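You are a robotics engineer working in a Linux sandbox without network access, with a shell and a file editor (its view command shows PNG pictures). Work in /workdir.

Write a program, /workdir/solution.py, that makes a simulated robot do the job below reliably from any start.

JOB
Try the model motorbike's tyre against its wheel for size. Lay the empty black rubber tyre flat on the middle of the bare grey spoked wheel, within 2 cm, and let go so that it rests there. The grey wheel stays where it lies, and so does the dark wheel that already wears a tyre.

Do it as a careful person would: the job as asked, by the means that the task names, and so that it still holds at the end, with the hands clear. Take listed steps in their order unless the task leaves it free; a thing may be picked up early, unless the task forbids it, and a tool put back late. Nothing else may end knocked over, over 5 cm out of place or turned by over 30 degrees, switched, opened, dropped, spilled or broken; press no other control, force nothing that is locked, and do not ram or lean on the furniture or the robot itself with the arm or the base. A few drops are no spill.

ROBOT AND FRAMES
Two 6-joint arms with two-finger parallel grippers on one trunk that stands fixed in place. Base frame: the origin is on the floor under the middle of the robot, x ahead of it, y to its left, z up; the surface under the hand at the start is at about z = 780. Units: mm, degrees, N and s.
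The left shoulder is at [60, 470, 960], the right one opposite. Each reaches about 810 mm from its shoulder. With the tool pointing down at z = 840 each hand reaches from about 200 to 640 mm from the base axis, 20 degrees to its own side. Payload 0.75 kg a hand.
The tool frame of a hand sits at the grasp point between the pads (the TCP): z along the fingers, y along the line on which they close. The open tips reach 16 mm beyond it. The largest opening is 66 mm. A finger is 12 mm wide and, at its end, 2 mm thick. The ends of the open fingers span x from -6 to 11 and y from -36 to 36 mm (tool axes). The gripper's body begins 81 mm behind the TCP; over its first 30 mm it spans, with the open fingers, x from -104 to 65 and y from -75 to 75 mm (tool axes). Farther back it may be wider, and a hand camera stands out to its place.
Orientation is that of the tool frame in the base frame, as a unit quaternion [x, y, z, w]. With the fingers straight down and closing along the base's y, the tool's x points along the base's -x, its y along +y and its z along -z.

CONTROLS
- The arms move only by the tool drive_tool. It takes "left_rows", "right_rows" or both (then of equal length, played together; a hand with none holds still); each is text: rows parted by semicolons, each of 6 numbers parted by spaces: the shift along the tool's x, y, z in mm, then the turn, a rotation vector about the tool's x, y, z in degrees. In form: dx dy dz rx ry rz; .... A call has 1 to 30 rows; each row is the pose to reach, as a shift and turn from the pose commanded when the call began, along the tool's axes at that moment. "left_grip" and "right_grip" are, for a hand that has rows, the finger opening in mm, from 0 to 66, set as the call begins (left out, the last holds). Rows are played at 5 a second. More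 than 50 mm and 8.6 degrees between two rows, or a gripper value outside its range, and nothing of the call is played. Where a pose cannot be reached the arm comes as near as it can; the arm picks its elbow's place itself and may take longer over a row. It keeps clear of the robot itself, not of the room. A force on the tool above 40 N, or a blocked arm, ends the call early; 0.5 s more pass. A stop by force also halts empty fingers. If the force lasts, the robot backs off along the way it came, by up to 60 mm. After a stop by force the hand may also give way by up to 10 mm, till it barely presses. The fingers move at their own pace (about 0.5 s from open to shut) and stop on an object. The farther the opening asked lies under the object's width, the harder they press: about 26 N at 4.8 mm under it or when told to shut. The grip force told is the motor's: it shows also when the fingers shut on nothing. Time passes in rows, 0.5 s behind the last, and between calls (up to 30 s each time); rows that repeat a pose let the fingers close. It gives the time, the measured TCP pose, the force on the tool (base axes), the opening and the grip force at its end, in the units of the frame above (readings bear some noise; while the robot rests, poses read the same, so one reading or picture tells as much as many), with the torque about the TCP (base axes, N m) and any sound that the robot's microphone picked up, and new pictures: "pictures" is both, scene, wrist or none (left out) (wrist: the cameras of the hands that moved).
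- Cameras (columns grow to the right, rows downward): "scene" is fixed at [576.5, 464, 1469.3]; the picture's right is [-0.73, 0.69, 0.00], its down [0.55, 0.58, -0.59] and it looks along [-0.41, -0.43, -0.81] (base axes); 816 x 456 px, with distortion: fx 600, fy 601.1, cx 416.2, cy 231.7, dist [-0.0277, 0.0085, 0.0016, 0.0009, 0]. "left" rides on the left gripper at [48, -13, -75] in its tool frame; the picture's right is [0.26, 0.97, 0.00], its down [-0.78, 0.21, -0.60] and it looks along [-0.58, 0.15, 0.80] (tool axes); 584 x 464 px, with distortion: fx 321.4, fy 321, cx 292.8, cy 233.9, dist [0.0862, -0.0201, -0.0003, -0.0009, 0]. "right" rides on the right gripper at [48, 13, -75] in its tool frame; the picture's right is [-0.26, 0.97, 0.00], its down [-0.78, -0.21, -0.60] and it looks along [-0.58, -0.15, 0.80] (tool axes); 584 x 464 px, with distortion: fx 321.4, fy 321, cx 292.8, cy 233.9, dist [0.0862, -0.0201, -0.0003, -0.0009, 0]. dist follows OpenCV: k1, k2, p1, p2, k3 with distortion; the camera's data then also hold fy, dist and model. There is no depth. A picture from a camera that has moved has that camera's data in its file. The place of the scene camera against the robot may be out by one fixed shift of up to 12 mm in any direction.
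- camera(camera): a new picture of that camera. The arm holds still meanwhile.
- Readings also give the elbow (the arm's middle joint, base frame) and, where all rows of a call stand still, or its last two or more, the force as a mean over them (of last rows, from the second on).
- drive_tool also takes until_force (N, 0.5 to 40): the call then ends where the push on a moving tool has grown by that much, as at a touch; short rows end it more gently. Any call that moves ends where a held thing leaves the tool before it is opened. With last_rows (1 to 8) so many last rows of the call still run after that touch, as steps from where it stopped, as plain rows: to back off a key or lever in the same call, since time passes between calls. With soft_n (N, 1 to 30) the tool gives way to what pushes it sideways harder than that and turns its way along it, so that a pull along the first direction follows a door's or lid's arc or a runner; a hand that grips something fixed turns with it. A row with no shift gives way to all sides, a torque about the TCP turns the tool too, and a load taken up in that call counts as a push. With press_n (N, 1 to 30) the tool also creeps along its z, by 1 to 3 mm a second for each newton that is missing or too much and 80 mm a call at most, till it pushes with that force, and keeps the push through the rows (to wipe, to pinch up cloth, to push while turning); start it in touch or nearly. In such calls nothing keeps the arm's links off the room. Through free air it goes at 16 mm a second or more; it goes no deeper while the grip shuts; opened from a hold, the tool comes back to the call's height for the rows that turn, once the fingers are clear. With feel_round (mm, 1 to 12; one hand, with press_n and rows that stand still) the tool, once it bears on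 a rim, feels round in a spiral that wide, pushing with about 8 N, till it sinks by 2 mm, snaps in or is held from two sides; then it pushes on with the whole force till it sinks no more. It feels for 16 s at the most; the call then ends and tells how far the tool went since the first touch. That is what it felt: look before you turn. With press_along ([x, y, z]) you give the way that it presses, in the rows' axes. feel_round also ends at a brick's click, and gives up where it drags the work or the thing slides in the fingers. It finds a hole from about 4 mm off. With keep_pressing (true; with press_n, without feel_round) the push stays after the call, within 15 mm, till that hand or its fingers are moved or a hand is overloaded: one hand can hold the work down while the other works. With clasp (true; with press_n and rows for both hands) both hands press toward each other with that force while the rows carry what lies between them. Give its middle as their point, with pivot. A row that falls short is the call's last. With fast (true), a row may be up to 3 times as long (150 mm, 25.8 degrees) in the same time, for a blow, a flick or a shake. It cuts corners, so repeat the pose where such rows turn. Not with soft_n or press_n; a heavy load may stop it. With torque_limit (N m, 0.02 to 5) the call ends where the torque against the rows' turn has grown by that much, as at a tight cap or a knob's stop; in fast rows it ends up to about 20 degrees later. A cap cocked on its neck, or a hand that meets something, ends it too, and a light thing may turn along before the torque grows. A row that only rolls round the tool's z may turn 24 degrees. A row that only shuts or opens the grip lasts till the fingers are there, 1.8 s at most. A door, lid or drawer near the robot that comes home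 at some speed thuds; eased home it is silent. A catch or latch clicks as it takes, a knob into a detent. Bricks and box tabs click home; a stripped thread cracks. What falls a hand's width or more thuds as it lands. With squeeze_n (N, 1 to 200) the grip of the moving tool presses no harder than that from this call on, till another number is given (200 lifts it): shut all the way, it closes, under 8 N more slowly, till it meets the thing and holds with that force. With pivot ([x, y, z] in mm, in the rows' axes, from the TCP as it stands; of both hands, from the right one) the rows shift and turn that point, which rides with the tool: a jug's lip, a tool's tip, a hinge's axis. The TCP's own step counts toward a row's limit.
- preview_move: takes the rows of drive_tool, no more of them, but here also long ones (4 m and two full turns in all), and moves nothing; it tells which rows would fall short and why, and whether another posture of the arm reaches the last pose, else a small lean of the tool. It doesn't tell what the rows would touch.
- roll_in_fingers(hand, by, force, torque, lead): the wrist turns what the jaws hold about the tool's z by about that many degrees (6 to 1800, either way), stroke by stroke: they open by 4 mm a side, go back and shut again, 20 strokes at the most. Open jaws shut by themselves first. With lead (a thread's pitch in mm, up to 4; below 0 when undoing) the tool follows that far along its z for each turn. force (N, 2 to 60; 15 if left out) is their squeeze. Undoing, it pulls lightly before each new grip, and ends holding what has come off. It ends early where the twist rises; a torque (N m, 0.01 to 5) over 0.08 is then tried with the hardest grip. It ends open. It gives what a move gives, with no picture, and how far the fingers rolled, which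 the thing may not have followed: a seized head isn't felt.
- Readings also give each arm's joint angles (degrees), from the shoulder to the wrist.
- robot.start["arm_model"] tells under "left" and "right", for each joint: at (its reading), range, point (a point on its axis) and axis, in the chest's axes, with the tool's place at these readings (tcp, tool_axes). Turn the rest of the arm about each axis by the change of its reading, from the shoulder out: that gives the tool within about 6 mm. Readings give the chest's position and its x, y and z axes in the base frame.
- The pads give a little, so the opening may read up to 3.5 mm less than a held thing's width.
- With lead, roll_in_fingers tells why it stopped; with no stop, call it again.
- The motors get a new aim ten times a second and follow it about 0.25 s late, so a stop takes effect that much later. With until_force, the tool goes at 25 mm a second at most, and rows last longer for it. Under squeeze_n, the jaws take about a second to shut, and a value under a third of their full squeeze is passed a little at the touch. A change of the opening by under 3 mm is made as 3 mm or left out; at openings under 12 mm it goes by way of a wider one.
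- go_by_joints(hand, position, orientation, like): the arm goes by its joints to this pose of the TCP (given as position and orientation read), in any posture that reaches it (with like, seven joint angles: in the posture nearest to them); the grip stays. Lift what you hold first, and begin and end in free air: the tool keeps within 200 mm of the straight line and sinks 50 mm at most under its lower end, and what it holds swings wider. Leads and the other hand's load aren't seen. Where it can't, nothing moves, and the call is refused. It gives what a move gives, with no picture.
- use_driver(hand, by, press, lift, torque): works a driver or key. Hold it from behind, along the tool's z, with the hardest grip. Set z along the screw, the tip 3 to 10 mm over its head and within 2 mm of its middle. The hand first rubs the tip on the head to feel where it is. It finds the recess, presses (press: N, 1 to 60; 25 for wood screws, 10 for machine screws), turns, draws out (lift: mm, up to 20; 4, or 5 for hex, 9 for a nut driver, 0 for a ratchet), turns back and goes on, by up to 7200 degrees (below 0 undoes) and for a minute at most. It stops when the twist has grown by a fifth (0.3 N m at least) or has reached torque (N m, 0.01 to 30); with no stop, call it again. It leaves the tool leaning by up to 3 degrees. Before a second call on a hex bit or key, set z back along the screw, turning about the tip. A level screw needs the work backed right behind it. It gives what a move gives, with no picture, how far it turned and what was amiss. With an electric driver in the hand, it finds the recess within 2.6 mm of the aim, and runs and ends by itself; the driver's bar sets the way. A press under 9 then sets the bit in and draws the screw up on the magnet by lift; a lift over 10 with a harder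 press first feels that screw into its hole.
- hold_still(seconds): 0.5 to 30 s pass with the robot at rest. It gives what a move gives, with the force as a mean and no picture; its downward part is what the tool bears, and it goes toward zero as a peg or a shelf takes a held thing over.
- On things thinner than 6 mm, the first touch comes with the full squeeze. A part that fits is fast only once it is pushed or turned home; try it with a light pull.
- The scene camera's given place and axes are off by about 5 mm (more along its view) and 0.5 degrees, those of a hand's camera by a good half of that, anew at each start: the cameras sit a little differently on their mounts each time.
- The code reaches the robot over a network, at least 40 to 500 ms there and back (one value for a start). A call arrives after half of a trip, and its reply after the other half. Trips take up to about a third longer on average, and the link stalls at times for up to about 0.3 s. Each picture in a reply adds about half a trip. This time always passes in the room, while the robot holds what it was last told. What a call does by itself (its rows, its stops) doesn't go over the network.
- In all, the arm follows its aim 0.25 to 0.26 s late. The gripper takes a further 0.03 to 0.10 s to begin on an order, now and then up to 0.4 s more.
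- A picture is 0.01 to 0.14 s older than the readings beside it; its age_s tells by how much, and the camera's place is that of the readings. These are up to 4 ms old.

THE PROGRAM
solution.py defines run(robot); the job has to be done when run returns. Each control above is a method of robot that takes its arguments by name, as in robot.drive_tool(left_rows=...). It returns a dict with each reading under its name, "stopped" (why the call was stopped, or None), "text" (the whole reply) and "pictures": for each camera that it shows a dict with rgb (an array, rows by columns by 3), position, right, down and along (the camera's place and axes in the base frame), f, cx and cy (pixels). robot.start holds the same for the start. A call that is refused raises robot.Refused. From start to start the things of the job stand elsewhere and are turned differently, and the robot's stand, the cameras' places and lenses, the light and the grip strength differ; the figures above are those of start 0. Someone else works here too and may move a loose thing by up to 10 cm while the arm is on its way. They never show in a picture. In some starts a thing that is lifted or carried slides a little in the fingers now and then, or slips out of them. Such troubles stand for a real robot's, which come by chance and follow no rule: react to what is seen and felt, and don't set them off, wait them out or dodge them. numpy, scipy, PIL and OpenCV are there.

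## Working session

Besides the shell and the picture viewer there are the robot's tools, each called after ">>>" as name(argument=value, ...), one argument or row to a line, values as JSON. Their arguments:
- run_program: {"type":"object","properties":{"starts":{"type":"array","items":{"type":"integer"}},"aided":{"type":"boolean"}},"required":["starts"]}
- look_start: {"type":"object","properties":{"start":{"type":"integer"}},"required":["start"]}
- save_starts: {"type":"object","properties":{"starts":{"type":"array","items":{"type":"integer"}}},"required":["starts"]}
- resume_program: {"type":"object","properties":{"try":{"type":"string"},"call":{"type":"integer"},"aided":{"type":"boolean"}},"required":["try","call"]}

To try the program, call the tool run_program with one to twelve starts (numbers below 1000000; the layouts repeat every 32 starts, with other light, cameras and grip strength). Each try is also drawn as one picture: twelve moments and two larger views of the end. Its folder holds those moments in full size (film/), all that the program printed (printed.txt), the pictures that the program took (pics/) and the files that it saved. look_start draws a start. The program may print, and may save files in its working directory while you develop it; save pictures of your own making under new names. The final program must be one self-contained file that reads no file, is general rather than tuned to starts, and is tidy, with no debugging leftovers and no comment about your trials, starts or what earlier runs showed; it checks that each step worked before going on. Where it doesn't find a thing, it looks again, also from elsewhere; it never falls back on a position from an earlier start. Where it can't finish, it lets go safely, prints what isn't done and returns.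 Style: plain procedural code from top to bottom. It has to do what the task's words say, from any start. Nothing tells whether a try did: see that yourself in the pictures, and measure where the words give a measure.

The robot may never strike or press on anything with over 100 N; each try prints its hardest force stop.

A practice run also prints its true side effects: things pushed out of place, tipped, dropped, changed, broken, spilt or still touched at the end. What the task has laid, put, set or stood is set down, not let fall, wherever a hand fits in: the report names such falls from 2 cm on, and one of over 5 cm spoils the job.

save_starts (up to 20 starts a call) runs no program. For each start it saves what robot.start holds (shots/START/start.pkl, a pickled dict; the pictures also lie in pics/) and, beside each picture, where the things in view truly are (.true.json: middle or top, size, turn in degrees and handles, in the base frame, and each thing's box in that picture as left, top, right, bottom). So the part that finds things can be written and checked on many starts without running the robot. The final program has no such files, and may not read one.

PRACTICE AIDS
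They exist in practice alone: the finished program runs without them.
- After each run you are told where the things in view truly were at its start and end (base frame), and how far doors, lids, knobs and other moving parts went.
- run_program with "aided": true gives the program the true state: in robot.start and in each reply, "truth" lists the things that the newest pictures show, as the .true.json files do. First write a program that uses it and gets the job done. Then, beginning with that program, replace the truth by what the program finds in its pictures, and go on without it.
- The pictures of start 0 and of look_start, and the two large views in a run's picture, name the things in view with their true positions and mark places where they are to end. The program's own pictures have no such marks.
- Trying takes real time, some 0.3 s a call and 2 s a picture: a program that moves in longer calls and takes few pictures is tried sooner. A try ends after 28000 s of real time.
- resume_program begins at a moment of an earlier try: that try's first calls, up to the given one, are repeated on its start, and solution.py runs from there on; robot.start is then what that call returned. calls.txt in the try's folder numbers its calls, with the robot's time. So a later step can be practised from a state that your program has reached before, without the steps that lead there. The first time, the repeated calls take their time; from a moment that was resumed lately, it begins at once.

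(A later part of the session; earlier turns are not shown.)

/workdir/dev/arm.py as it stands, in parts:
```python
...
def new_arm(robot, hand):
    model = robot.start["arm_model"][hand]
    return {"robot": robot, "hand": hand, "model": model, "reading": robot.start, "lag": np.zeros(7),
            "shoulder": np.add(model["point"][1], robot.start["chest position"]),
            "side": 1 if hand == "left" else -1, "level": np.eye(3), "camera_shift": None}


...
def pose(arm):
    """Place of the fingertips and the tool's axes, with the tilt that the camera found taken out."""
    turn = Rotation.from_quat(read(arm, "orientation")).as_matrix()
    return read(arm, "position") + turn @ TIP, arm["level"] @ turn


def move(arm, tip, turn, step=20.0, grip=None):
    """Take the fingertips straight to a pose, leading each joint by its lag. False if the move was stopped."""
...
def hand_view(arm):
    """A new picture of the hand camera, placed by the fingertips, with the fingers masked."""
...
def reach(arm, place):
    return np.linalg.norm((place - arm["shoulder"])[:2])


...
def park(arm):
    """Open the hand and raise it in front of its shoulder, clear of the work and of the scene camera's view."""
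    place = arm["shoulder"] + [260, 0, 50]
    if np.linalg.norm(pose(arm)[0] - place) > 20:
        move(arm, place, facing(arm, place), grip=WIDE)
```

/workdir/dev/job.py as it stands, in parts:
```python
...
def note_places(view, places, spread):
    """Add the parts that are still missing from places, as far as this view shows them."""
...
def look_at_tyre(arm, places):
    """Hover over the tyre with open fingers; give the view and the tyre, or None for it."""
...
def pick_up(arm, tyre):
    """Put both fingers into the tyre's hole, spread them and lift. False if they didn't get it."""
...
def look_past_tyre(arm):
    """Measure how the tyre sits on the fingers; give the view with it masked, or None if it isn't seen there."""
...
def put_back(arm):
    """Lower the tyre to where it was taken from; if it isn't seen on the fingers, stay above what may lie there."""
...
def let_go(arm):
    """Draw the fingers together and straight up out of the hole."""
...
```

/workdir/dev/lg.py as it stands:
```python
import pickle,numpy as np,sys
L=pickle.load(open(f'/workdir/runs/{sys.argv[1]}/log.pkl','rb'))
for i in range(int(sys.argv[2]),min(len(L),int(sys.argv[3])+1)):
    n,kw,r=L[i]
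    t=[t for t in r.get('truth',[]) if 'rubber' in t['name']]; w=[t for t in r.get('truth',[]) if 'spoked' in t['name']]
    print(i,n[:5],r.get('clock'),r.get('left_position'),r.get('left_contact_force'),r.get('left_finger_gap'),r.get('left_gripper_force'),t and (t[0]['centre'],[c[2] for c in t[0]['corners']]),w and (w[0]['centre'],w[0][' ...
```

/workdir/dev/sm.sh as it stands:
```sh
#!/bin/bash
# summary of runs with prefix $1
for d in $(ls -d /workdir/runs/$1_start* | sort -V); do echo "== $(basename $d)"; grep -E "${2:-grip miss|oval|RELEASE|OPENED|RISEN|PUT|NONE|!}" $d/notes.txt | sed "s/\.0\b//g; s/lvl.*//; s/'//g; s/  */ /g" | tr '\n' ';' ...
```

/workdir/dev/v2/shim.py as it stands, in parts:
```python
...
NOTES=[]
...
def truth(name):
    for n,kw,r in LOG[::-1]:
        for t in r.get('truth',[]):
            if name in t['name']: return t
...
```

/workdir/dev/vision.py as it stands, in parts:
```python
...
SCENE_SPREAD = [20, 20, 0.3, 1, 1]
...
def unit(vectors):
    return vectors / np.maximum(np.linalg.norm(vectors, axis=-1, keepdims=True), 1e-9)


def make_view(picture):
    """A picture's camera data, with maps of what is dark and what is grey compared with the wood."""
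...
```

```bash
cd /workdir/dev && ls ../runs | tail -20; cat ../runs/011_start19/notes.txt; cat ../runs/011_start19/printed.txt
```

```text
007_start5
007_start6
007_start7
007_start8
007_start9
008_start8
009_start8
010_start10
010_start11
010_start12
010_start13
010_start14
010_start8
011_start14
011_start15
011_start16
011_start17
011_start18
011_start19
011_start8
places {'wheel': array([340. ,  27.9, 787. ]), 'tyre': array([440.8, 202.7, 787. ])}
3 hover tip [428.2 212.  873.4] err [ 0.9 14.5 -3. ] tilt [ 1.8 -5.8] sup 0.94 lvl [0. 0.] true [440.0, 200.0, 787.0]
   hub 15.8 contrast 0.22 neutral 0.00 tilt 6
5 h40 tip [444.7 207.1 824.7] err [ 3.9  7.6 -0.9] tilt [0.2 0.5] sup 0.91 lvl [-1.8  5.8] true [440.0, 200.0, 787.0]
7 h18 tip [443.1 207.1 803.1] err [ 3.   7.7 -0.5] tilt [ 0.3 -0.2] sup 0.85 lvl [-2.   5.3] true [440.0, 200.0, 787.0]
9 h-1 tip [443.6 206.5 786.1] err [ 2.2  7.6 -0.2] tilt [-0.2  0.8] sup 0.71 lvl [-2.   5.3] true [440.0, 200.0, 787.0]
   grip miss [1.8 0.2 0.4]
   oval 0.89 1.08 sup 0.64 [ 2.   0.6 -1.6] 35.7
13 held tip [443.8 205.7 822.6] err [3.3 6.8 4.1] tilt [-10.6   5.7] sup 0.48 lvl [-2.   5.3] true [446.0, 195.0, 817.0]
      inhand [-6.7 -0.2  1.6] [12.  -0.9] 36.3
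      miss [ 3.7 -0.3  1. ]
15 held tip [392.9  66.1 826.9] err [-6.2  1.9 31. ] tilt [11.  -8.1] sup 0.22 lvl [-2.   5.3] true [405.0, 64.0, 787.0]
      inhand [-5.1  4.9  8.1] [-1.2  4.4] 37.2
PUT BACK
19 held tip [443.3 206.3 800.7] err [ 45.5 138.2  14.2] tilt [-10.5   7.1] sup 0.01 lvl [-2.   5.3] true [405.0, 64.0, 787.0]
      inhand [-8.2  0.5 -0.5] [12.6 -0.7] 37.2
   OPENED ([65.0, 37.0, 0.0], 'tilt', 0, 'wheel', [340.0, 27.0, 787.0], 0)
   RISEN ([65.0, 37.0, 0.0], 'tilt', 0, 'wheel', [340.0, 27.0, 787.0], 0)
places {'wheel': array([340. ,  27.9, 787. ]), 'tyre': array([406.3,  65.6, 787. ])}
25 hover tip [398.1  79.  868.2] err [ 8.6  8.3 -0.1] tilt [-1.  -1.8] sup 0.92 lvl [-2.   5.3] true [405.0, 64.0, 787.0]
   hub 15.8 contrast 0.16 neutral 0.00 tilt 2
27 h40 tip [413.2  69.7 826.2] err [ 6.4  8.2 -0.6] tilt [0.  0.2] sup 0.90 lvl [-1.   7.1] true [405.0, 64.0, 787.0]
29 h18 tip [410.4  72.7 804.5] err [ 5.5  8.8 -0.3] tilt [-0.1 -0.6] sup 0.88 lvl [-1.   6.9] true [405.0, 64.0, 787.0]
31 h-1 tip [410.8  73.  785.1] err [4.7 9.5 0.1] tilt [-0.8  1.2] sup 0.72 lvl [-1.   6.9] true [405.0, 64.0, 787.0]
   grip miss [ 1.2 -0.5 -0.9]
   oval 0.88 1.12 sup 0.61 [ 1.1 -0.  -3.4] 35.1
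35 held tip [410.4  70.8 818.7] err [ 4.5  9.5 -0.3] tilt [ 2.4 -3.8] sup 0.70 lvl [-1.   6.9] true [405.0, 62.0, 822.0]
      inhand [ 1.2 -0.2 -2.9] [-4.  -0.7] 35.4
      miss [0.4 2.3 0.1]
37 held tip [393.7  62.4 820.3] err [ 3.8  9.5 -1.2] tilt [-0.4 -0.1] sup 0.70 lvl [-1.   6.9] true [389.0, 54.0, 824.0]
      inhand [ 1.3 -0.2 -2.6] [-4.1 -0.9] 35.4
37 wheel tip [393.7  62.4 820.3] err [ 2.9 13.4 -1.5] tilt [-1.9  0.9] sup 1.00 lvl [-1.   6.9] true [340.0, 27.0, 787.0]
      miss [ 0.4  0.3 -0.8]
39 held tip [343.1  40.1 817.6] err [ 5.1 10.  -2. ] tilt [ 0.1 -0.3] sup 0.61 lvl [0.9 6. ] true [337.0, 31.0, 822.0]
      inhand [ 1.1 -0.4 -2.5] [-4.1 -0.6] 35.4
39 wheel34 tip [343.1  40.1 817.6] err [ 5.1  9.6 -0.2] tilt [-0. -0.] sup 0.88 lvl [0.9 6. ] true [340.0, 27.0, 787.0]
      miss [ 1.2 -1.8  3.5]
      miss [-1.4  1.7 -1.2]
42 held tip [344.7  37.4 809.2] err [ 5.7  9.5 -1. ] tilt [0.6 0.6] sup 0.69 lvl [0.9 6. ] true [338.0, 29.0, 813.0]
      inhand [ 1.2 -0.2 -2.9] [-3.6  0.4] 35.4
42 wheel26 tip [344.7  37.4 809.2] err [ 5.7  9.7 -0.2] tilt [-0.  0.] sup 0.62 lvl [0.9 6. ] true [340.0, 27.0, 787.0]
      miss [ 0.1 -1.2  1.1]
   RELEASE ([0.0, -1.0, 16.0], 'tilt', 2, 'wheel', [340.0, 27.0, 787.0], 0)
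   OPENED ([2.0, -3.0, 12.0], 'tilt', 4, 'wheel', [340.0, 27.0, 787.0], 0)
   RISEN ([2.0, -3.0, 12.0], 'tilt', 4, 'wheel', [340.0, 27.0, 787.0], 0)
47 hover tip [338.2  49.2 891.5] err [ 5.7  8.4 -0. ] tilt [ 3.1 -5.1] sup 0.76 lvl [0.9 6. ] true [342.0, 24.0, 799.0]
   hub 2.8 contrast 1.71 neutral 0.88 tilt 6
Done: the tyre rests on the wheel, 3 mm from its middle.
```

```bash
cd /workdir/dev && ls ../runs/011_start19 ../runs/011_start19/pics | head -80; cat ../runs/011_start19/calls.txt | cut -c1-220 | head -30; cat z2.py
```

```text
../runs/011_start19:
calls.txt
film
film.png
log.pkl
notes.txt
pics
printed.txt
solution.py

../runs/011_start19/pics:
000_left.json
000_left.png
000_right.json
000_right.png
000_scene.json
000_scene.png
004_left.json
004_left.png
007_left.json
007_left.png
009_left.json
009_left.png
011_left.json
011_left.png
014_left.json
014_left.png
016_left.json
016_left.png
019_left.json
019_left.png
024_left.json
024_left.png
029_scene.json
029_scene.png
032_left.json
032_left.png
034_left.json
034_left.png
036_left.json
036_left.png
039_left.json
039_left.png
041_left.json
041_left.png
043_left.json
043_left.png
046_left.json
046_left.png
048_left.json
048_left.png
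052_left.json
052_left.png
058_left.json
058_left.png
1 5.9 s drive_tool
2 8.8 s drive_tool
3 9.0 s camera
4 11.5 s drive_tool
5 11.7 s camera
6 13.5 s drive_tool
7 13.7 s camera
8 15.4 s drive_tool
9 15.6 s camera
10 17.4 s drive_tool
11 17.6 s camera
12 19.7 s drive_tool
13 19.9 s camera
14 22.9 s drive_tool
15 23.1 s camera
16 24.9 s drive_tool
17 27.4 s drive_tool
18 28.9 s drive_tool
19 29.1 s camera
20 30.9 s drive_tool
21 32.4 s drive_tool
22 36.9 s drive_tool
23 37.1 s camera
24 42.8 s drive_tool
25 43.0 s camera
26 45.3 s drive_tool
27 45.5 s camera
28 47.3 s drive_tool
29 47.5 s camera
30 49.2 s drive_tool
import sys,pickle,cv2,numpy as np
x0,y0,x1,y1=map(int,sys.argv[1].split(','))
ims=[]
for a in sys.argv[2:]:
    run,i=a.split(':'); L=pickle.load(open(f'../runs/{run}/log.pkl','rb'))
    p=L[int(i)][2]['pictures']; p=p.get('left') or p.get('right') or p.get('scene')
    im=((p['rgb'][y0:y1,x0:x1,::-1]/255.)**.7*255).astype(np.uint8)
    s=480/(x1-x0)
    im=cv2.resize(im,None,fx=s,fy=s,interpolation=cv2.INTER_CUBIC); cv2.putText(im,a,(10,20),0,.7,(0,255,255),2); ims.append(im)
while len(ims)%3: ims.append(ims[0]*0)
cv2.imwrite('../pics/w.png',np.vstack([np.hstack(ims[i:i+3]) for i in range(0,len(ims),3)]))
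```

```bash
cd /workdir/dev && ./sm.sh 011 "grip miss|oval|inhand|RELEASE|OPENED|PUT|NONE|!|hub"
```

```text
== 011_start8
 hub 15.8 contrast 0.28 neutral 0.00 tilt 3; grip miss [ 0.7 1.1 -0.1]; oval 0.89 1.08 sup 0.61 [ 0.9 0.3 -1.8] 35.6; inhand [ 0.6 0.1 -2.2] [-3. -0.5] 35.6; inhand [ 1.2 -0. -1.9] [-2.4 -0. ] 35.6; inhand [ 0.9 0.5 -1.7] [-3. 0.2] 35.6; inhand [ 1.4 0.5 -1.4] [-2.9 0.1] 35.6; RELEASE ([0, 0, 14], tilt, 1, wheel, [320, 109, 787], 0); OPENED ([1, -1, 12], tilt, 4, wheel, [320, 109, 787], 0); hub 2.2 contrast 1.67 neutral 0.88 tilt 6;
== 011_start14
 hub 15.8 contrast 0.22 neutral 0.00 tilt 1; grip miss [-1. 0. -0.6]; oval 0.89 1.13 sup 0.64 [-1.2 0.4 -2.6] 35.4; inhand [-1.3 0.3 -1.7] [-0.5 -0.8] 35.4; inhand [-1.5 0.2 -2. ] [-0.5 -0.8] 35.4; inhand [-1.7 0.5 -2.3] [-0.8 0. ] 35.4; inhand [-1.4 0.6 -2.2] [-1.6 -0.7] 35.4; RELEASE ([-1, 0, 15], tilt, 3, wheel, [302, 34, 787], 0); OPENED ([-1, -1, 12], tilt, 4, wheel, [302, 34, 787], 0); hub 1 contrast 1.49 neutral 0.87 tilt 3;
== 011_start15
 hub 15.8 contrast 0.24 neutral 0.00 tilt 4; grip miss [ 0.1 -0.6 -1. ]; oval 0.88 1.09 sup 0.67 [ 0.7 0.3 -3. ] 34.4; inhand [ 0.9 0.1 -3.3] [-2.7 -0.7] 34.7; inhand [ 0.6 0.5 -2.9] [-2.7 -0.8] 34.7; inhand [ 0.9 -0.2 -3. ] [-2.8 0.2] 34.7; inhand [ 0.6 0.5 -3.1] [-2.9 -0.6] 34.7; RELEASE ([1, -1, 16], tilt, 1, wheel, [384, 72, 787], 0); OPENED ([4, -3, 12], tilt, 5, wheel, [384, 72, 787], 0); hub 4.5 contrast 1.78 neutral 0.93 tilt 5;
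== 011_start16
 hub 15.8 contrast 0.28 neutral 0.00 tilt 3; grip miss [-0.8 -1.2 -1.2]; oval 0.89 1.11 sup 0.75 [-0.6 0.2 -2.9] 35.1; inhand [-0.7 0.1 -2.7] [-0.3 -1.5] 35.5; inhand [-1. 0.3 -2.1] [ 0. -1.6] 35.5; inhand [-1. 0.1 -2.4] [-0.4 -1.1] 35.5; inhand [-0.9 0.2 -2.3] [ 0.1 -1.5] 35.5; inhand [-0.8 -0. -2.4] [-0.4 -1.2] 35.5; inhand [-0.7 -0. -2.7] [-0.3 -0.8] 35.5; RELEASE ([0, -1, 16], tilt, 3, wheel, [386, 117, 787], 0); OPENED ([1, -2, 12], tilt, 4, wheel, [386, 117, 787], 0); hub 2.8 contrast 1.65 neutral 0.91 tilt 5;
== 011_start17
 hub 15.8 contrast 0.24 neutral 0.00 tilt 3; grip miss [ 0.3 -0.4 -0.6]; oval 0.87 1.10 sup 0.63 [ 1.2 -0.2 -2.5] 35.7; inhand [ 1.1 0.2 -2.3] [-1.7 -1.2] 36; inhand [ 0.7 -0.4 -2.2] [-1.2 -1.1] 36; inhand [ 0.2 -0. -1.9] [-0.1 -2.2] 36; inhand [ 0.7 -0.3 -2.2] [-1. -1.2] 36; RELEASE ([2, -1, 15], tilt, 1, wheel, [326, -6, 787], 0); OPENED ([3, -2, 12], tilt, 4, wheel, [326, -6, 787], 0); hub 4.5 contrast 1.81 neutral 0.92 tilt 5;
== 011_start18
 hub 15.8 contrast 0.15 neutral 0.00 tilt 2; grip miss [-0.5 -1.1 -0.5]; oval 0.89 1.08 sup 0.65 [ 0.6 -0.1 -2.7] 35.1; inhand [ 0.5 -0.1 -2. ] [-2. -0.8] 35.4; inhand [ 0.9 0.4 -2.5] [-2.1 -0.7] 35.4; inhand [ 0.7 0.5 -2.5] [-2.3 0.2] 35.4; inhand [ 0.7 0.3 -2.4] [-2.5 -0.1] 35.4; RELEASE ([0, -1, 14], tilt, 1, wheel, [361, 130, 787], 0); OPENED ([1, -2, 12], tilt, 5, wheel, [361, 130, 787], 0); hub 2.2 contrast 1.79 neutral 0.90 tilt 4;
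== 011_start19
 hub 15.8 contrast 0.22 neutral 0.00 tilt 6; grip miss [1.8 0.2 0.4]; oval 0.89 1.08 sup 0.64 [ 2. 0.6 -1.6] 35.7; inhand [-6.7 -0.2 1.6] [12. -0.9] 36.3; inhand [-5.1 4.9 8.1] [-1.2 4.4] 37.2;PUT BACK; inhand [-8.2 0.5 -0.5] [12.6 -0.7] 37.2; OPENED ([65, 37, 0], tilt, 0, wheel, [340, 27, 787], 0); hub 15.8 contrast 0.16 neutral 0.00 tilt 2; grip miss [ 1.2 -0.5 -0.9]; oval 0.88 1.12 sup 0.61 [ 1.1 -0. -3.4] 35.1; inhand [ 1.2 -0.2 -2.9] [-4. -0.7] 35.4; inhand [ 1.3 -0.2 -2.6] [-4.1 -0.9] 35.4; inhand [ 1.1 -0.4 -2.5] [-4.1 -0.6] 35.4; inhand [ 1.2 -0.2 -2.9] [-3.6 0.4] 35.4; RELEASE ([0, -1, 16], tilt, 2, wheel, [340, 27, 787], 0); OPENED ([2, -3, 12], tilt, 4, wheel, [340, 27, 787], 0); hub 2.8 contrast 1.71 neutral 0.88 tilt 6;
```

```bash
cd /workdir/dev && python3 z2.py 100,100,500,464 011_start19:9 011_start19:11 011_start19:13 011_start19:15 011_start19:33 011_start19:35 && python3 lg.py 011_start19 10 15 | cut -c1-250
```

```text
10 drive 17.4 [447.4, 202.6, 801.2] [2.5, -3.2, 5.8] 35.7 0.0 ([440.0, 200.0, 787.0], [786.0, 786.0, 787.0, 785.0]) ([340.0, 27.0, 787.0], 0)
11 camer None None None None None ([440.0, 200.0, 787.0], [786.0, 786.0, 787.0, 785.0]) ([340.0, 27.0, 787.0], 0)
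12 drive 19.7 [447.9, 201.7, 838.2] [-1.5, 1.5, -8.6] 36.3 0.0 ([446.0, 195.0, 817.0], [827.0, 810.0, 811.0, 824.0]) ([340.0, 27.0, 787.0], 0)
13 camer None None None None None ([446.0, 195.0, 817.0], [824.0, 809.0, 811.0, 825.0]) ([340.0, 27.0, 787.0], 0)
14 drive 22.9 [397.6, 58.5, 840.9] [-8.4, 10.0, 2.1] 37.2 0.2 ([405.0, 64.0, 787.0], [787.0, 787.0, 787.0, 787.0]) ([340.0, 27.0, 787.0], 0)
15 camer None None None None None ([405.0, 64.0, 787.0], [787.0, 787.0, 787.0, 787.0]) ([340.0, 27.0, 787.0], 0)
```

View /workdir/pics/w.png

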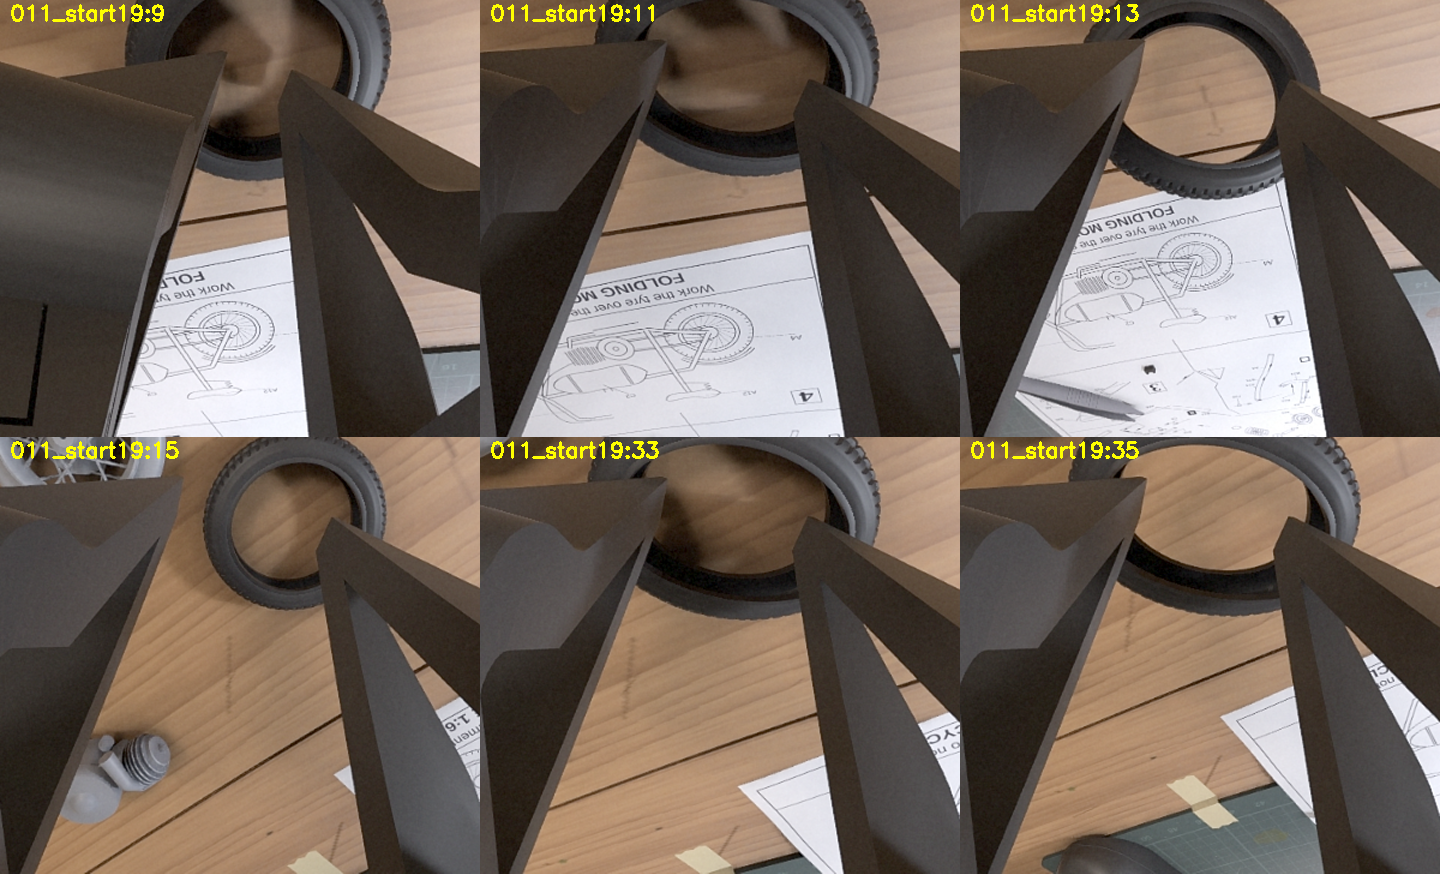

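```bash
cd /workdir/dev && python3 - <<'E'
import pickle
L=pickle.load(open('../runs/011_start19/log.pkl','rb'))
for i in (8,10,12,14):
    print(i,L[i][0],L[i][1]); print(L[i][2]['text'][:900]); print()
E
cp ../solution.py sol_dev_011.py
cat > exp1.py <<'E'
import numpy as np
np.set_printoptions(precision=1,suppress=True)
DEEP,S=0,37
def st(tag,r):
    t=[t for t in r.get('truth',[]) if 'rubber tyre' in t['name']]
    print(tag,r['left_position'],r['left_finger_gap'],r['left_gripper_force'],t and (t[0]['centre'],[c[2] for c in t[0]['corners']]))
def run(robot):
    if DEEP: st('deep',robot.drive_tool(left_rows=f"0 0 {DEEP} 0 0 0;0 0 {DEEP} 0 0 0",pictures='wrist'))
    st('spread',robot.drive_tool(left_rows="0 0 0 0 0 0;0 0 0 0 0 0;0 0 0 0 0 0",left_grip=S,pictures='wrist'))
    for k in range(4):
        st('lift',robot.drive_tool(left_rows="0 0 -9 0 0 0;0 0 -9 0 0 0",pictures='wrist'))
    for k in range(2):
        st('side',robot.drive_tool(left_rows=";".join(f"0 {(1-2*k)*20*i} 0 0 0 0" for i in (1,2,3,4,4)),pictures='wrist'))
E
cp exp1.py ../solution.py
```

```text
8 drive_tool {'left_rows': '-0.76 -0.26 8.76 0.20 0.03 -0.46; -1.30 -0.52 17.51 0.39 0.05 -0.67; -1.30 -0.52 17.51 0.39 0.05 -0.67', 'left_grip': 16.0}
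clock: 15.4
left_position: [447.9, 202.7, 801.7]
left_orientation: [0.288, 0.956, 0.036, -0.032]
left_contact_force: [4.0, -3.2, 5.3]
left_moment: [0.34, 0.3, -0.11]
left_finger_gap: 16.2
left_gripper_force: 0.0
left_joint angles: [35.7, 38.3, 0.0, 83.4, -3.0, 63.1, 3.6]
left_elbow: [249.1, 333.9, 1158.1]
right_position: [321.7, -470.2, 1025.3]
right_orientation: [0.0, 1.0, 0.01, -0.001]
right_contact_force: [8.4, 0.5, 1.9]
right_moment: [-0.1, -0.01, -0.01]
right_finger_gap: 66.0
right_gripper_force: 0.0
right_joint angles: [-1.0, -17.9, 0.0, 115.3, 1.2, 82.7, -1.2]
right_elbow: [25.0, -469.1, 1264.0]
left joints allow a turn about the tool's z of: [180.0, -170.0]
chest position: [0.1, -0.1, 960.0]
chest axes: [[1.0, 0.0, 0.0], [0.0, 1.0, 0.0], [0.0, 0.0, 1.0]]

10 drive_tool {'left_rows': '0 0 0 0 0 0; 0 0 0 0 0 0; 0 0 0 0 0 0', 'left_grip': 37.0}
clock: 17.4
left_position: [447.4, 202.6, 801.2]
left_orientation: [0.286, 0.957, 0.034, -0.034]
left_contact_force: [2.5, -3.2, 5.8]
left_mean force: [1.92, -2.31, 5.72]
left_moment: [0.24, 0.19, -0.06]
left_finger_gap: 35.7
left_gripper_force: 0.0
left_joint angles: [35.6, 38.4, 0.0, 83.5, -2.7, 63.1, 3.6]
left_elbow: [249.1, 333.9, 1158.1]
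right_position: [321.5, -470.2, 1025.3]
right_orientation: [0.0, 1.0, 0.01, -0.001]
right_contact_force: [8.0, 0.8, 0.2]
right_mean force: [8.08, 0.32, 0.4]
right_moment: [-0.08, 0.02, 0.04]
right_finger_gap: 66.0
right_gripper_force: 0.1
right_joint angles: [-1.0, -17.9, 0.0, 115.4, 1.2, 82.7, -1.2]
right_elbow: [24.0, -469.0, 1264.2]
left joints allow a turn about the tool's z of: [180.0, -170.0]
chest position: [0.1, -0.1, 960.0]
chest axes: [[1.0, 0.0, 0.0], [0.0, 1.0, 0.0], [0.0, 0.0, 1.0]]

12 drive_tool {'left_rows': '-7.24 -0.49 -32.23 -0.37 -2.85 0.47; -6.03 -0.14 -41.18 -0.57 -2.91 0.75; -4.81 0.20 -50.12 -0.77 -2.97 1.05; -3.60 0.55 -59.07 -0.97 -3.04 1.17; -3.60 0.55 -59.07 -0.97 -3.04 1.17'}
clock: 19.7
left_position: [447.9, 201.7, 838.2]
left_orientation: [0.293, 0.955, 0.043, -0.029]
left_contact_force: [-1.5, 1.5, -8.6]
left_moment: [-0.32, -0.26, 0.07]
left_finger_gap: 36.3
left_gripper_force: 0.0
left_joint angles: [36.2, 34.9, 0.0, 82.0, -3.8, 68.0, 3.6]
left_elbow: [237.8, 340.1, 1172.1]
right_position: [321.4, -470.2, 1025.4]
right_orientation: [0.0, 1.0, 0.01, -0.001]
right_contact_force: [7.3, 1.0, -0.1]
right_moment: [-0.1, 0.04, -0.01]
right_finger_gap: 66.0
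right_gripper_force: 0.0
right_joint angles: [-1.0, -17.9, 0.0, 115.4, 1.2, 82.7, -1.2]
right_elbow: [24.0, -469.0, 1264.2]
left joints allow a turn about the tool's z of: [170.0, -170.0]
chest position: [0.1, -0.1, 960.0]
chest axes: [[1.0, 0.0, 0.0], [0.0, 1.0, 0.0], [0.0, 0.0, 1.0]]

14 drive_tool {'left_rows': '-0.77 -20.52 16.60 0.13 3.71 2.97; -5.16 -39.01 14.99 0.03 5.21 5.91; -9.53 -57.49 13.40 -0.07 6.71 8.86; -13.90 -75.97 11.81 -0.16 8.21 11.80; -18.26 -94.44 10.24 -0.26 9.71 14.75; -22.60 -112.90 8.67 -0.35 11.21 17.69; -26.94 -131.35 7.12 -0.45 12.71 20.64; -31.25 -149.78 5.57 -0.54 14.21 23.59; -31.25 -149.78 5.57 -0.54 14.21 23.59'}
clock: 22.9
left_position: [397.6, 58.5, 840.9]
left_orientation: [0.475, 0.867, 0.077, -0.129]
left_contact_force: [-8.4, 10.0, 2.1]
left_moment: [-0.22, -0.32, 0.02]
left_finger_gap: 37.2
left_gripper_force: 0.2
left_joint angles: [51.5, 61.3, 0.0, 32.6, -2.5, 103.3, -6.1]
left_elbow: [241.0, 242.0, 1052.0]
right_position: [321.1, -470.3, 1025.3]
right_orientation: [0.0, 1.0, 0.01, -0.001]
right_contact_force: [6.0, -0.4, 0.3]
right_moment: [-0.03, 0.02, 0.01]
right_finger_gap: 66.0
right_gripper_force: 0.0
right_joint angles: [-1.0, -18.0, 0.0, 115.4, 1.3, 82.7, -1.2]
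right_elbow: [24.0, -469.0, 1264.2]
left joints allow a turn about the tool's z of: [160.0, -180.0]
chest position: [0.1, -0.1, 960.0]
chest axes: [[1.0, 0.0, 0.0], [0.0, 1.0, 0.0], [0.0, 0.0, 1.0]]
```

>>> resume_program(
  try="011_start19",
  call=9,
  aided=true,
)

```text
start 19: the program ran to its end; ended at 26 s after 7 calls; force stops 0; side effects: tyre is still touched; picture: runs/012_start19/film.png
truly, at the start (base frame, mm): black rubber tyre middle [440.0, 200.0, 787.0]; grey spoked wheel middle [340.0, 27.0, 787.0], turned -172.0 degrees; grey model engine middle [438.0, -58.0, 793.0], turned -90.0 degrees; timer dial middle [575.0, -235.0, 828.0], turned to 0.0 degrees (shut 0.0, open 355.0); black computer mouse middle [630.0, -119.0, 801.0], turned -87.0 degrees; wooden display base middle [610.0, 540.0, 789.0], turned -90.0 degrees; left mouse button middle [653.0, -100.0, 810.0], turned to -0.0 degrees (shut 0.0, open 2.0); kitchen timer middle [575.0, -235.0, 797.0], turned -90.0 degrees; narrow sprue middle [698.0, 357.0, 787.0], turned -90.0 degrees; steel tweezers middle [654.0, 62.0, 788.0], turned 43.0 degrees; right mouse button middle [656.0, -135.0, 810.0], turned to -0.0 degrees (shut 0.0, open 2.0); tweezer leg middle [652.0, 52.0, 788.0], turned to -0.0 degrees (shut 0.0, open 6.0); scroll wheel middle [662.0, -118.0, 802.0], turned to 0.0 degrees (shut 0.0, open 360.0); instruction sheet middle [657.0, 125.0, 783.0], its own corners [[502.0, 218.0, 780.0], [517.0, 11.0, 780.0], [811.0, 32.0, 783.0], [797.0, 239.0, 784.0]], 100% lying open; steel parts dish middle [595.0, -355.0, 801.0], turned -90.0 degrees; blue sprue nippers middle [759.0, -81.0, 787.0], turned -90.0 degrees
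truly, at the end (base frame, mm): black rubber tyre middle [443.0, 198.0, 799.0]; grey spoked wheel middle [340.0, 27.0, 787.0], turned -172.0 degrees; tiny black bracket middle [642.0, 118.0, 785.0], turned -85.0 degrees; instruction sheet middle [657.0, 125.0, 783.0], its own corners [[502.0, 218.0, 780.0], [517.0, 11.0, 780.0], [811.0, 32.0, 783.0], [797.0, 239.0, 784.0]], 100% lying open; steel tweezers middle [654.0, 62.0, 788.0], turned 43.0 degrees; grey model engine middle [438.0, -58.0, 793.0], turned -90.0 degrees; pencil middle [600.0, -475.0, 784.0], turned -2.0 degrees; steel parts dish middle [595.0, -355.0, 801.0], turned -90.0 degrees; timer dial middle [575.0, -235.0, 828.0], turned to 0.0 degrees (shut 0.0, open 355.0); kitchen timer middle [575.0, -235.0, 797.0], turned -90.0 degrees; magnifying glass middle [650.0, -600.0, 789.0], turned -20.0 degrees
truly, parts that move: timer dial turns from 0 (shut) to 355 (open) degrees: 0 at the start, 0 to 0 on the way, 0 at the end; left mouse button turns from 0 (shut) to 2 (open) degrees: -0 at the start, -0 to -0 on the way, -0 at the end; right mouse button turns from 0 (shut) to 2 (open) degrees: -0 at the start, -0 to -0 on the way, -0 at the end; tweezer leg turns from 0 (shut) to 6 (open) degrees: -0 at the start, -0 to -0 on the way, -0 at the end; scroll wheel turns from 0 (shut) to 360 (open) degrees: 0 at the start, 0 to 0 on the way, 0 at the end
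spread [447.6, 202.5, 801.2] 35.7 0.1 ([440.0, 200.0, 787.0], [786.0, 786.0, 788.0, 785.0])
lift [445.8, 204.6, 801.6] 35.7 0.1 ([438.0, 202.0, 787.0], [786.0, 786.0, 787.0, 786.0])
lift [443.2, 206.5, 803.2] 36.0 0.1 ([435.0, 204.0, 787.0], [787.0, 786.0, 787.0, 786.0])
lift [442.4, 207.1, 806.6] 36.0 0.0 ([435.0, 204.0, 789.0], [791.0, 786.0, 786.0, 790.0])
lift [442.8, 206.1, 815.7] 36.3 0.0 ([438.0, 200.0, 795.0], [801.0, 787.0, 789.0, 803.0])
side [485.3, 269.2, 821.2] 36.3 0.0 ([484.0, 264.0, 800.0], [808.0, 793.0, 795.0, 806.0])
side [445.4, 204.5, 820.3] 36.3 0.1 ([443.0, 198.0, 799.0], [808.0, 793.0, 795.0, 810.0])
```

```bash
cd /workdir/dev && cat > exp1.py <<'E'
import numpy as np
np.set_printoptions(precision=1,suppress=True)
DEEP,S=0,41
def st(tag,r):
    t=[t for t in r.get('truth',[]) if 'rubber tyre' in t['name']]
    print(tag,r['left_position'],r['left_finger_gap'],r['left_gripper_force'],t and (t[0]['centre'],[c[2] for c in t[0]['corners']]))
def run(robot):
    if DEEP: st('deep',robot.drive_tool(left_rows=f"0 0 {DEEP} 0 0 0;0 0 {DEEP} 0 0 0",pictures='wrist'))
    st('spread',robot.drive_tool(left_rows="0 0 0 0 0 0;0 0 0 0 0 0;0 0 0 0 0 0",left_grip=S,pictures='wrist'))
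    st('lift',robot.drive_tool(left_rows='-7.24 -0.49 -32.23 -0.37 -2.85 0.47; -6.03 -0.14 -41.18 -0.57 -2.91 0.75; -4.81 0.20 -50.12 -0.77 -2.97 1.05; -3.60 0.55 -59.07 -0.97 -3.04 1.17; -3.60 0.55 -59.07 -0.97 -3.04 1.17',pictures='wrist'))
    for k in range(2):
        st('side',robot.drive_tool(left_rows=";".join(f"0 {(2*k-1)*20*i} 0 0 0 0" for i in (1,2,3,4,4)),pictures='wrist'))
E
cp exp1.py ../solution.py
```

```text
(no output)
```

>>> resume_program(
  try="011_start19",
  call=9,
  aided=true,
)

```text
start 19: the program ran to its end; ended at 23 s after 4 calls; force stops 0; side effects: tyre is still touched; picture: runs/013_start19/film.png
truly, at the start (base frame, mm): black rubber tyre middle [440.0, 200.0, 787.0]; grey spoked wheel middle [340.0, 27.0, 787.0], turned -172.0 degrees; grey model engine middle [438.0, -58.0, 793.0], turned -90.0 degrees; timer dial middle [575.0, -235.0, 828.0], turned to 0.0 degrees (shut 0.0, open 355.0); black computer mouse middle [630.0, -119.0, 801.0], turned -87.0 degrees; wooden display base middle [610.0, 540.0, 789.0], turned -90.0 degrees; left mouse button middle [653.0, -100.0, 810.0], turned to -0.0 degrees (shut 0.0, open 2.0); kitchen timer middle [575.0, -235.0, 797.0], turned -90.0 degrees; narrow sprue middle [698.0, 357.0, 787.0], turned -90.0 degrees; steel tweezers middle [654.0, 62.0, 788.0], turned 43.0 degrees; right mouse button middle [656.0, -135.0, 810.0], turned to -0.0 degrees (shut 0.0, open 2.0); tweezer leg middle [652.0, 52.0, 788.0], turned to -0.0 degrees (shut 0.0, open 6.0); scroll wheel middle [662.0, -118.0, 802.0], turned to 0.0 degrees (shut 0.0, open 360.0); instruction sheet middle [657.0, 125.0, 783.0], its own corners [[502.0, 218.0, 780.0], [517.0, 11.0,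 780.0], [811.0, 32.0, 783.0], [797.0, 239.0, 784.0]], 100% lying open; steel parts dish middle [595.0, -355.0, 801.0], turned -90.0 degrees; blue sprue nippers middle [759.0, -81.0, 787.0], turned -90.0 degrees
truly, at the end (base frame, mm): black rubber tyre middle [442.0, 195.0, 828.0]; grey spoked wheel middle [340.0, 27.0, 787.0], turned -172.0 degrees; tiny black bracket middle [642.0, 118.0, 785.0], turned -85.0 degrees; instruction sheet middle [657.0, 125.0, 783.0], its own corners [[502.0, 218.0, 780.0], [517.0, 11.0, 780.0], [811.0, 32.0, 783.0], [797.0, 239.0, 784.0]], 100% lying open; steel tweezers middle [654.0, 62.0, 788.0], turned 43.0 degrees; tweezer leg middle [652.0, 52.0, 788.0], turned to -0.0 degrees (shut 0.0, open 6.0); grey model engine middle [438.0, -58.0, 793.0], turned -90.0 degrees; narrow sprue middle [698.0, 357.0, 787.0], turned -90.0 degrees; curved black tubing middle [761.0, 71.0, 784.0]; pencil middle [600.0, -475.0, 784.0], turned -2.0 degrees; steel parts dish middle [595.0, -355.0, 801.0], turned -90.0 degrees; timer dial middle [575.0, -235.0, 828.0], turned to 0.0 degrees (shut 0.0, open 355.0); kitchen timer middle [575.0, -235.0, 797.0], turned -90.0 degrees; black model frame middle [849.0, 363.0, 789.0], turned -90.0 degrees; nipper handle middle [759.0, -119.0, 787.0], turned to -0.0 degrees (shut 0.0, open 18.0); magnifying glass middle [650.0, -600.0, 789.0], turned -20.0 degrees
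truly, parts that move: timer dial turns from 0 (shut) to 355 (open) degrees: 0 at the start, 0 to 0 on the way, 0 at the end; left mouse button turns from 0 (shut) to 2 (open) degrees: -0 at the start, -0 to -0 on the way, -0 at the end; right mouse button turns from 0 (shut) to 2 (open) degrees: -0 at the start, -0 to -0 on the way, -0 at the end; tweezer leg turns from 0 (shut) to 6 (open) degrees: -0 at the start, -0 to -0 on the way, -0 at the end; scroll wheel turns from 0 (shut) to 360 (open) degrees: 0 at the start, 0 to 0 on the way, 0 at the end; nipper handle turns from 0 (shut) to 18 (open) degrees: -0 at the start, -0 to -0 on the way, -0 at the end
spread [447.5, 202.4, 801.3] 39.0 0.0 ([440.0, 200.0, 787.0], [784.0, 787.0, 787.0, 785.0])
lift [447.4, 201.8, 837.8] 39.3 0.1 ([439.0, 200.0, 823.0], [821.0, 824.0, 823.0, 821.0])
side [408.2, 136.4, 850.0] 39.3 0.2 ([399.0, 133.0, 835.0], [833.0, 836.0, 835.0, 833.0])
side [449.7, 197.3, 842.8] 39.3 0.0 ([442.0, 195.0, 828.0], [826.0, 829.0, 828.0, 826.0])
```

```bash
cd /workdir/dev && for r in 008_start8 009_start8 010_start8; do echo == $r; grep -nE "SPREAD =|SPREAD=|left_grip|right_grip" ../runs/$r/solution.py | head -8; cat ../runs/$r/printed.txt | head -30 | cut -c1-200; done; ls ../runs/013_start19/pics; python3 - <<'E'
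import cv2,numpy as np,glob
fs=sorted(glob.glob('/workdir/runs/013_start19/pics/*_left.png'))[-4:]+sorted(glob.glob('/workdir/runs/012_start19/pics/*_left.png'))[-4:]
ims=[cv2.resize(((cv2.imread(f)[30:300,150:480]/255.)**.7*255).astype(np.uint8),None,fx=1.1,fy=1.1) for f in fs]
cv2.imwrite('/workdir/pics/w.png',np.vstack([np.hstack(ims[:4]),np.hstack(ims[4:])]))
E
```

```text
== 008_start8
16:SCENE_SPREAD = [20, 20, 0.3, 1, 1]
17:HAND_SPREAD = [20, 20, 10, 8, 8]
== 009_start8
16:SCENE_SPREAD = [20, 20, 0.3, 1, 1]
17:HAND_SPREAD = [20, 20, 10, 8, 8]
== 010_start8
15:SCENE_SPREAD = [20, 20, 0.3, 1, 1]
16:HAND_SPREAD = [20, 20, 10, 8, 8]
23:WIDE, NARROW, SPREAD = 66.0, 16.0, 37.0   # finger openings: full, loose in the tyre's hole, holding it from within
Not done: the tyre is not on the wheel.
013_left.json
013_left.png
014_left.json
014_left.png
015_left.json
015_left.png
016_left.json
016_left.png
018_left.json
018_left.png
```

View /workdir/pics/w.png

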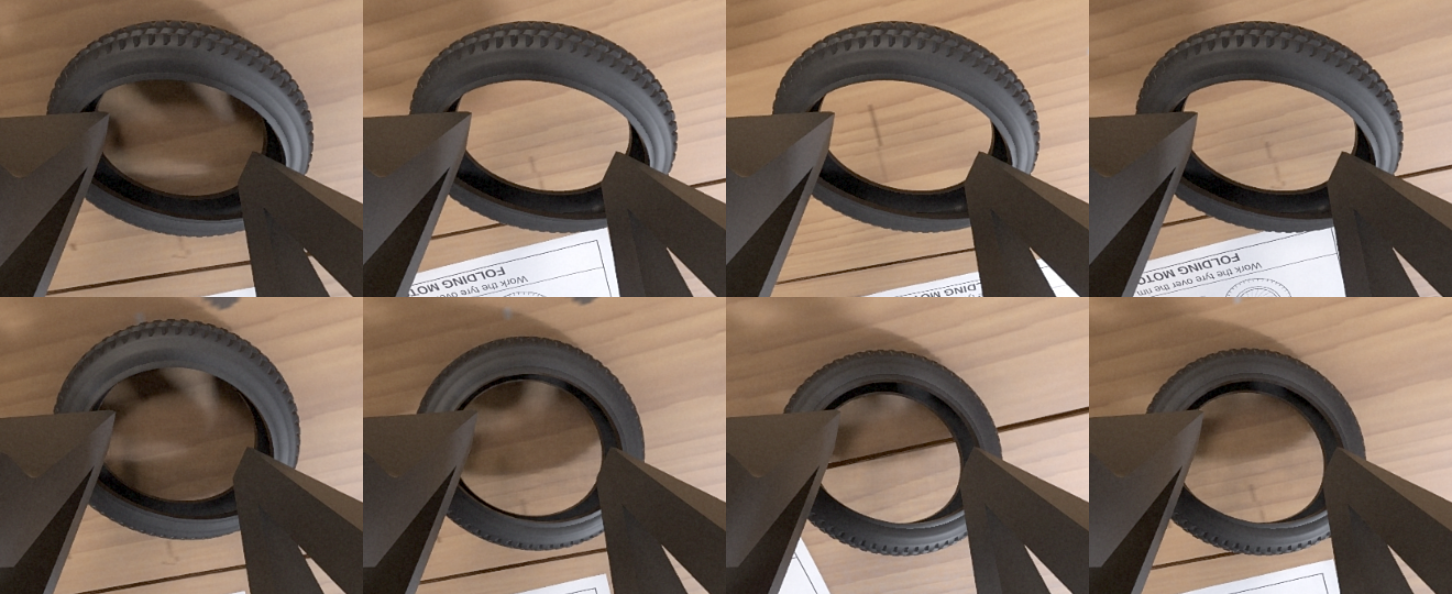

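```bash
cd /workdir/dev && cat > exp2.py <<'E'

def tt():
    t=truth('rubber tyre'); c=np.array(t['corners']); n=unit(np.cross(c[2]-c[0],c[3]-c[1]))
    return np.array(t['centre']), round(float(np.degrees(np.arccos(abs(n[2])))))
def exp(robot):
    global GRIP_DEPTH,SPREAD
    arms = [new_arm(robot, hand) for hand in ("left", "right")]
    places = {}
    note_places(make_view(robot.start["pictures"]["scene"]), places, SCENE_SPREAD)
    arm, other = sorted(arms, key=lambda arm: max(reach(arm, place) for place in places.values()))
    park(other)
    for GRIP_DEPTH,SPREAD in GRID:
        view, tyre = look_at_tyre(arm, places)
        if tyre is None: print('lost'); return
        n=len(NOTES)
        ok=pick_up(arm,tyre)
        ov=[l for l in NOTES[n:] if 'oval' in l]
        if ok:
            look_past_tyre(arm); a=tt(); a=(a[0][2]-pose(arm)[0][2]).round(1),a[1]
            tip,turn=pose(arm)
            move(arm,tip+60*turn[:,1],turn,step=30); move(arm,tip,turn,step=30)
            v=look_past_tyre(arm); b=tt(); b=(b[0][2]-pose(arm)[0][2]).round(1),b[1]
            sup=[l for l in NOTES[n:] if ' held ' in l][-1].split('sup ')[1][:4]
            put_back(arm); hand_view(arm); c=tt()[0]
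        else: a=b=sup=None; c=tt()[0]
        let_go(arm); hand_view(arm)
        print(GRIP_DEPTH,SPREAD,ov and ov[0].strip(),'lift',*(a or []),'shake',*(b or []),'sup',sup,'release',tt()[0]-c)
GRID=[(-2,41),(0,41),(3,41),(-2,44),(0,44),(3,44),(3,37),(4.5,41)]
_run=exp
E
cat vision.py arm.py job.py shim.py exp2.py > ../solution.py
```

```text
(no output)
```

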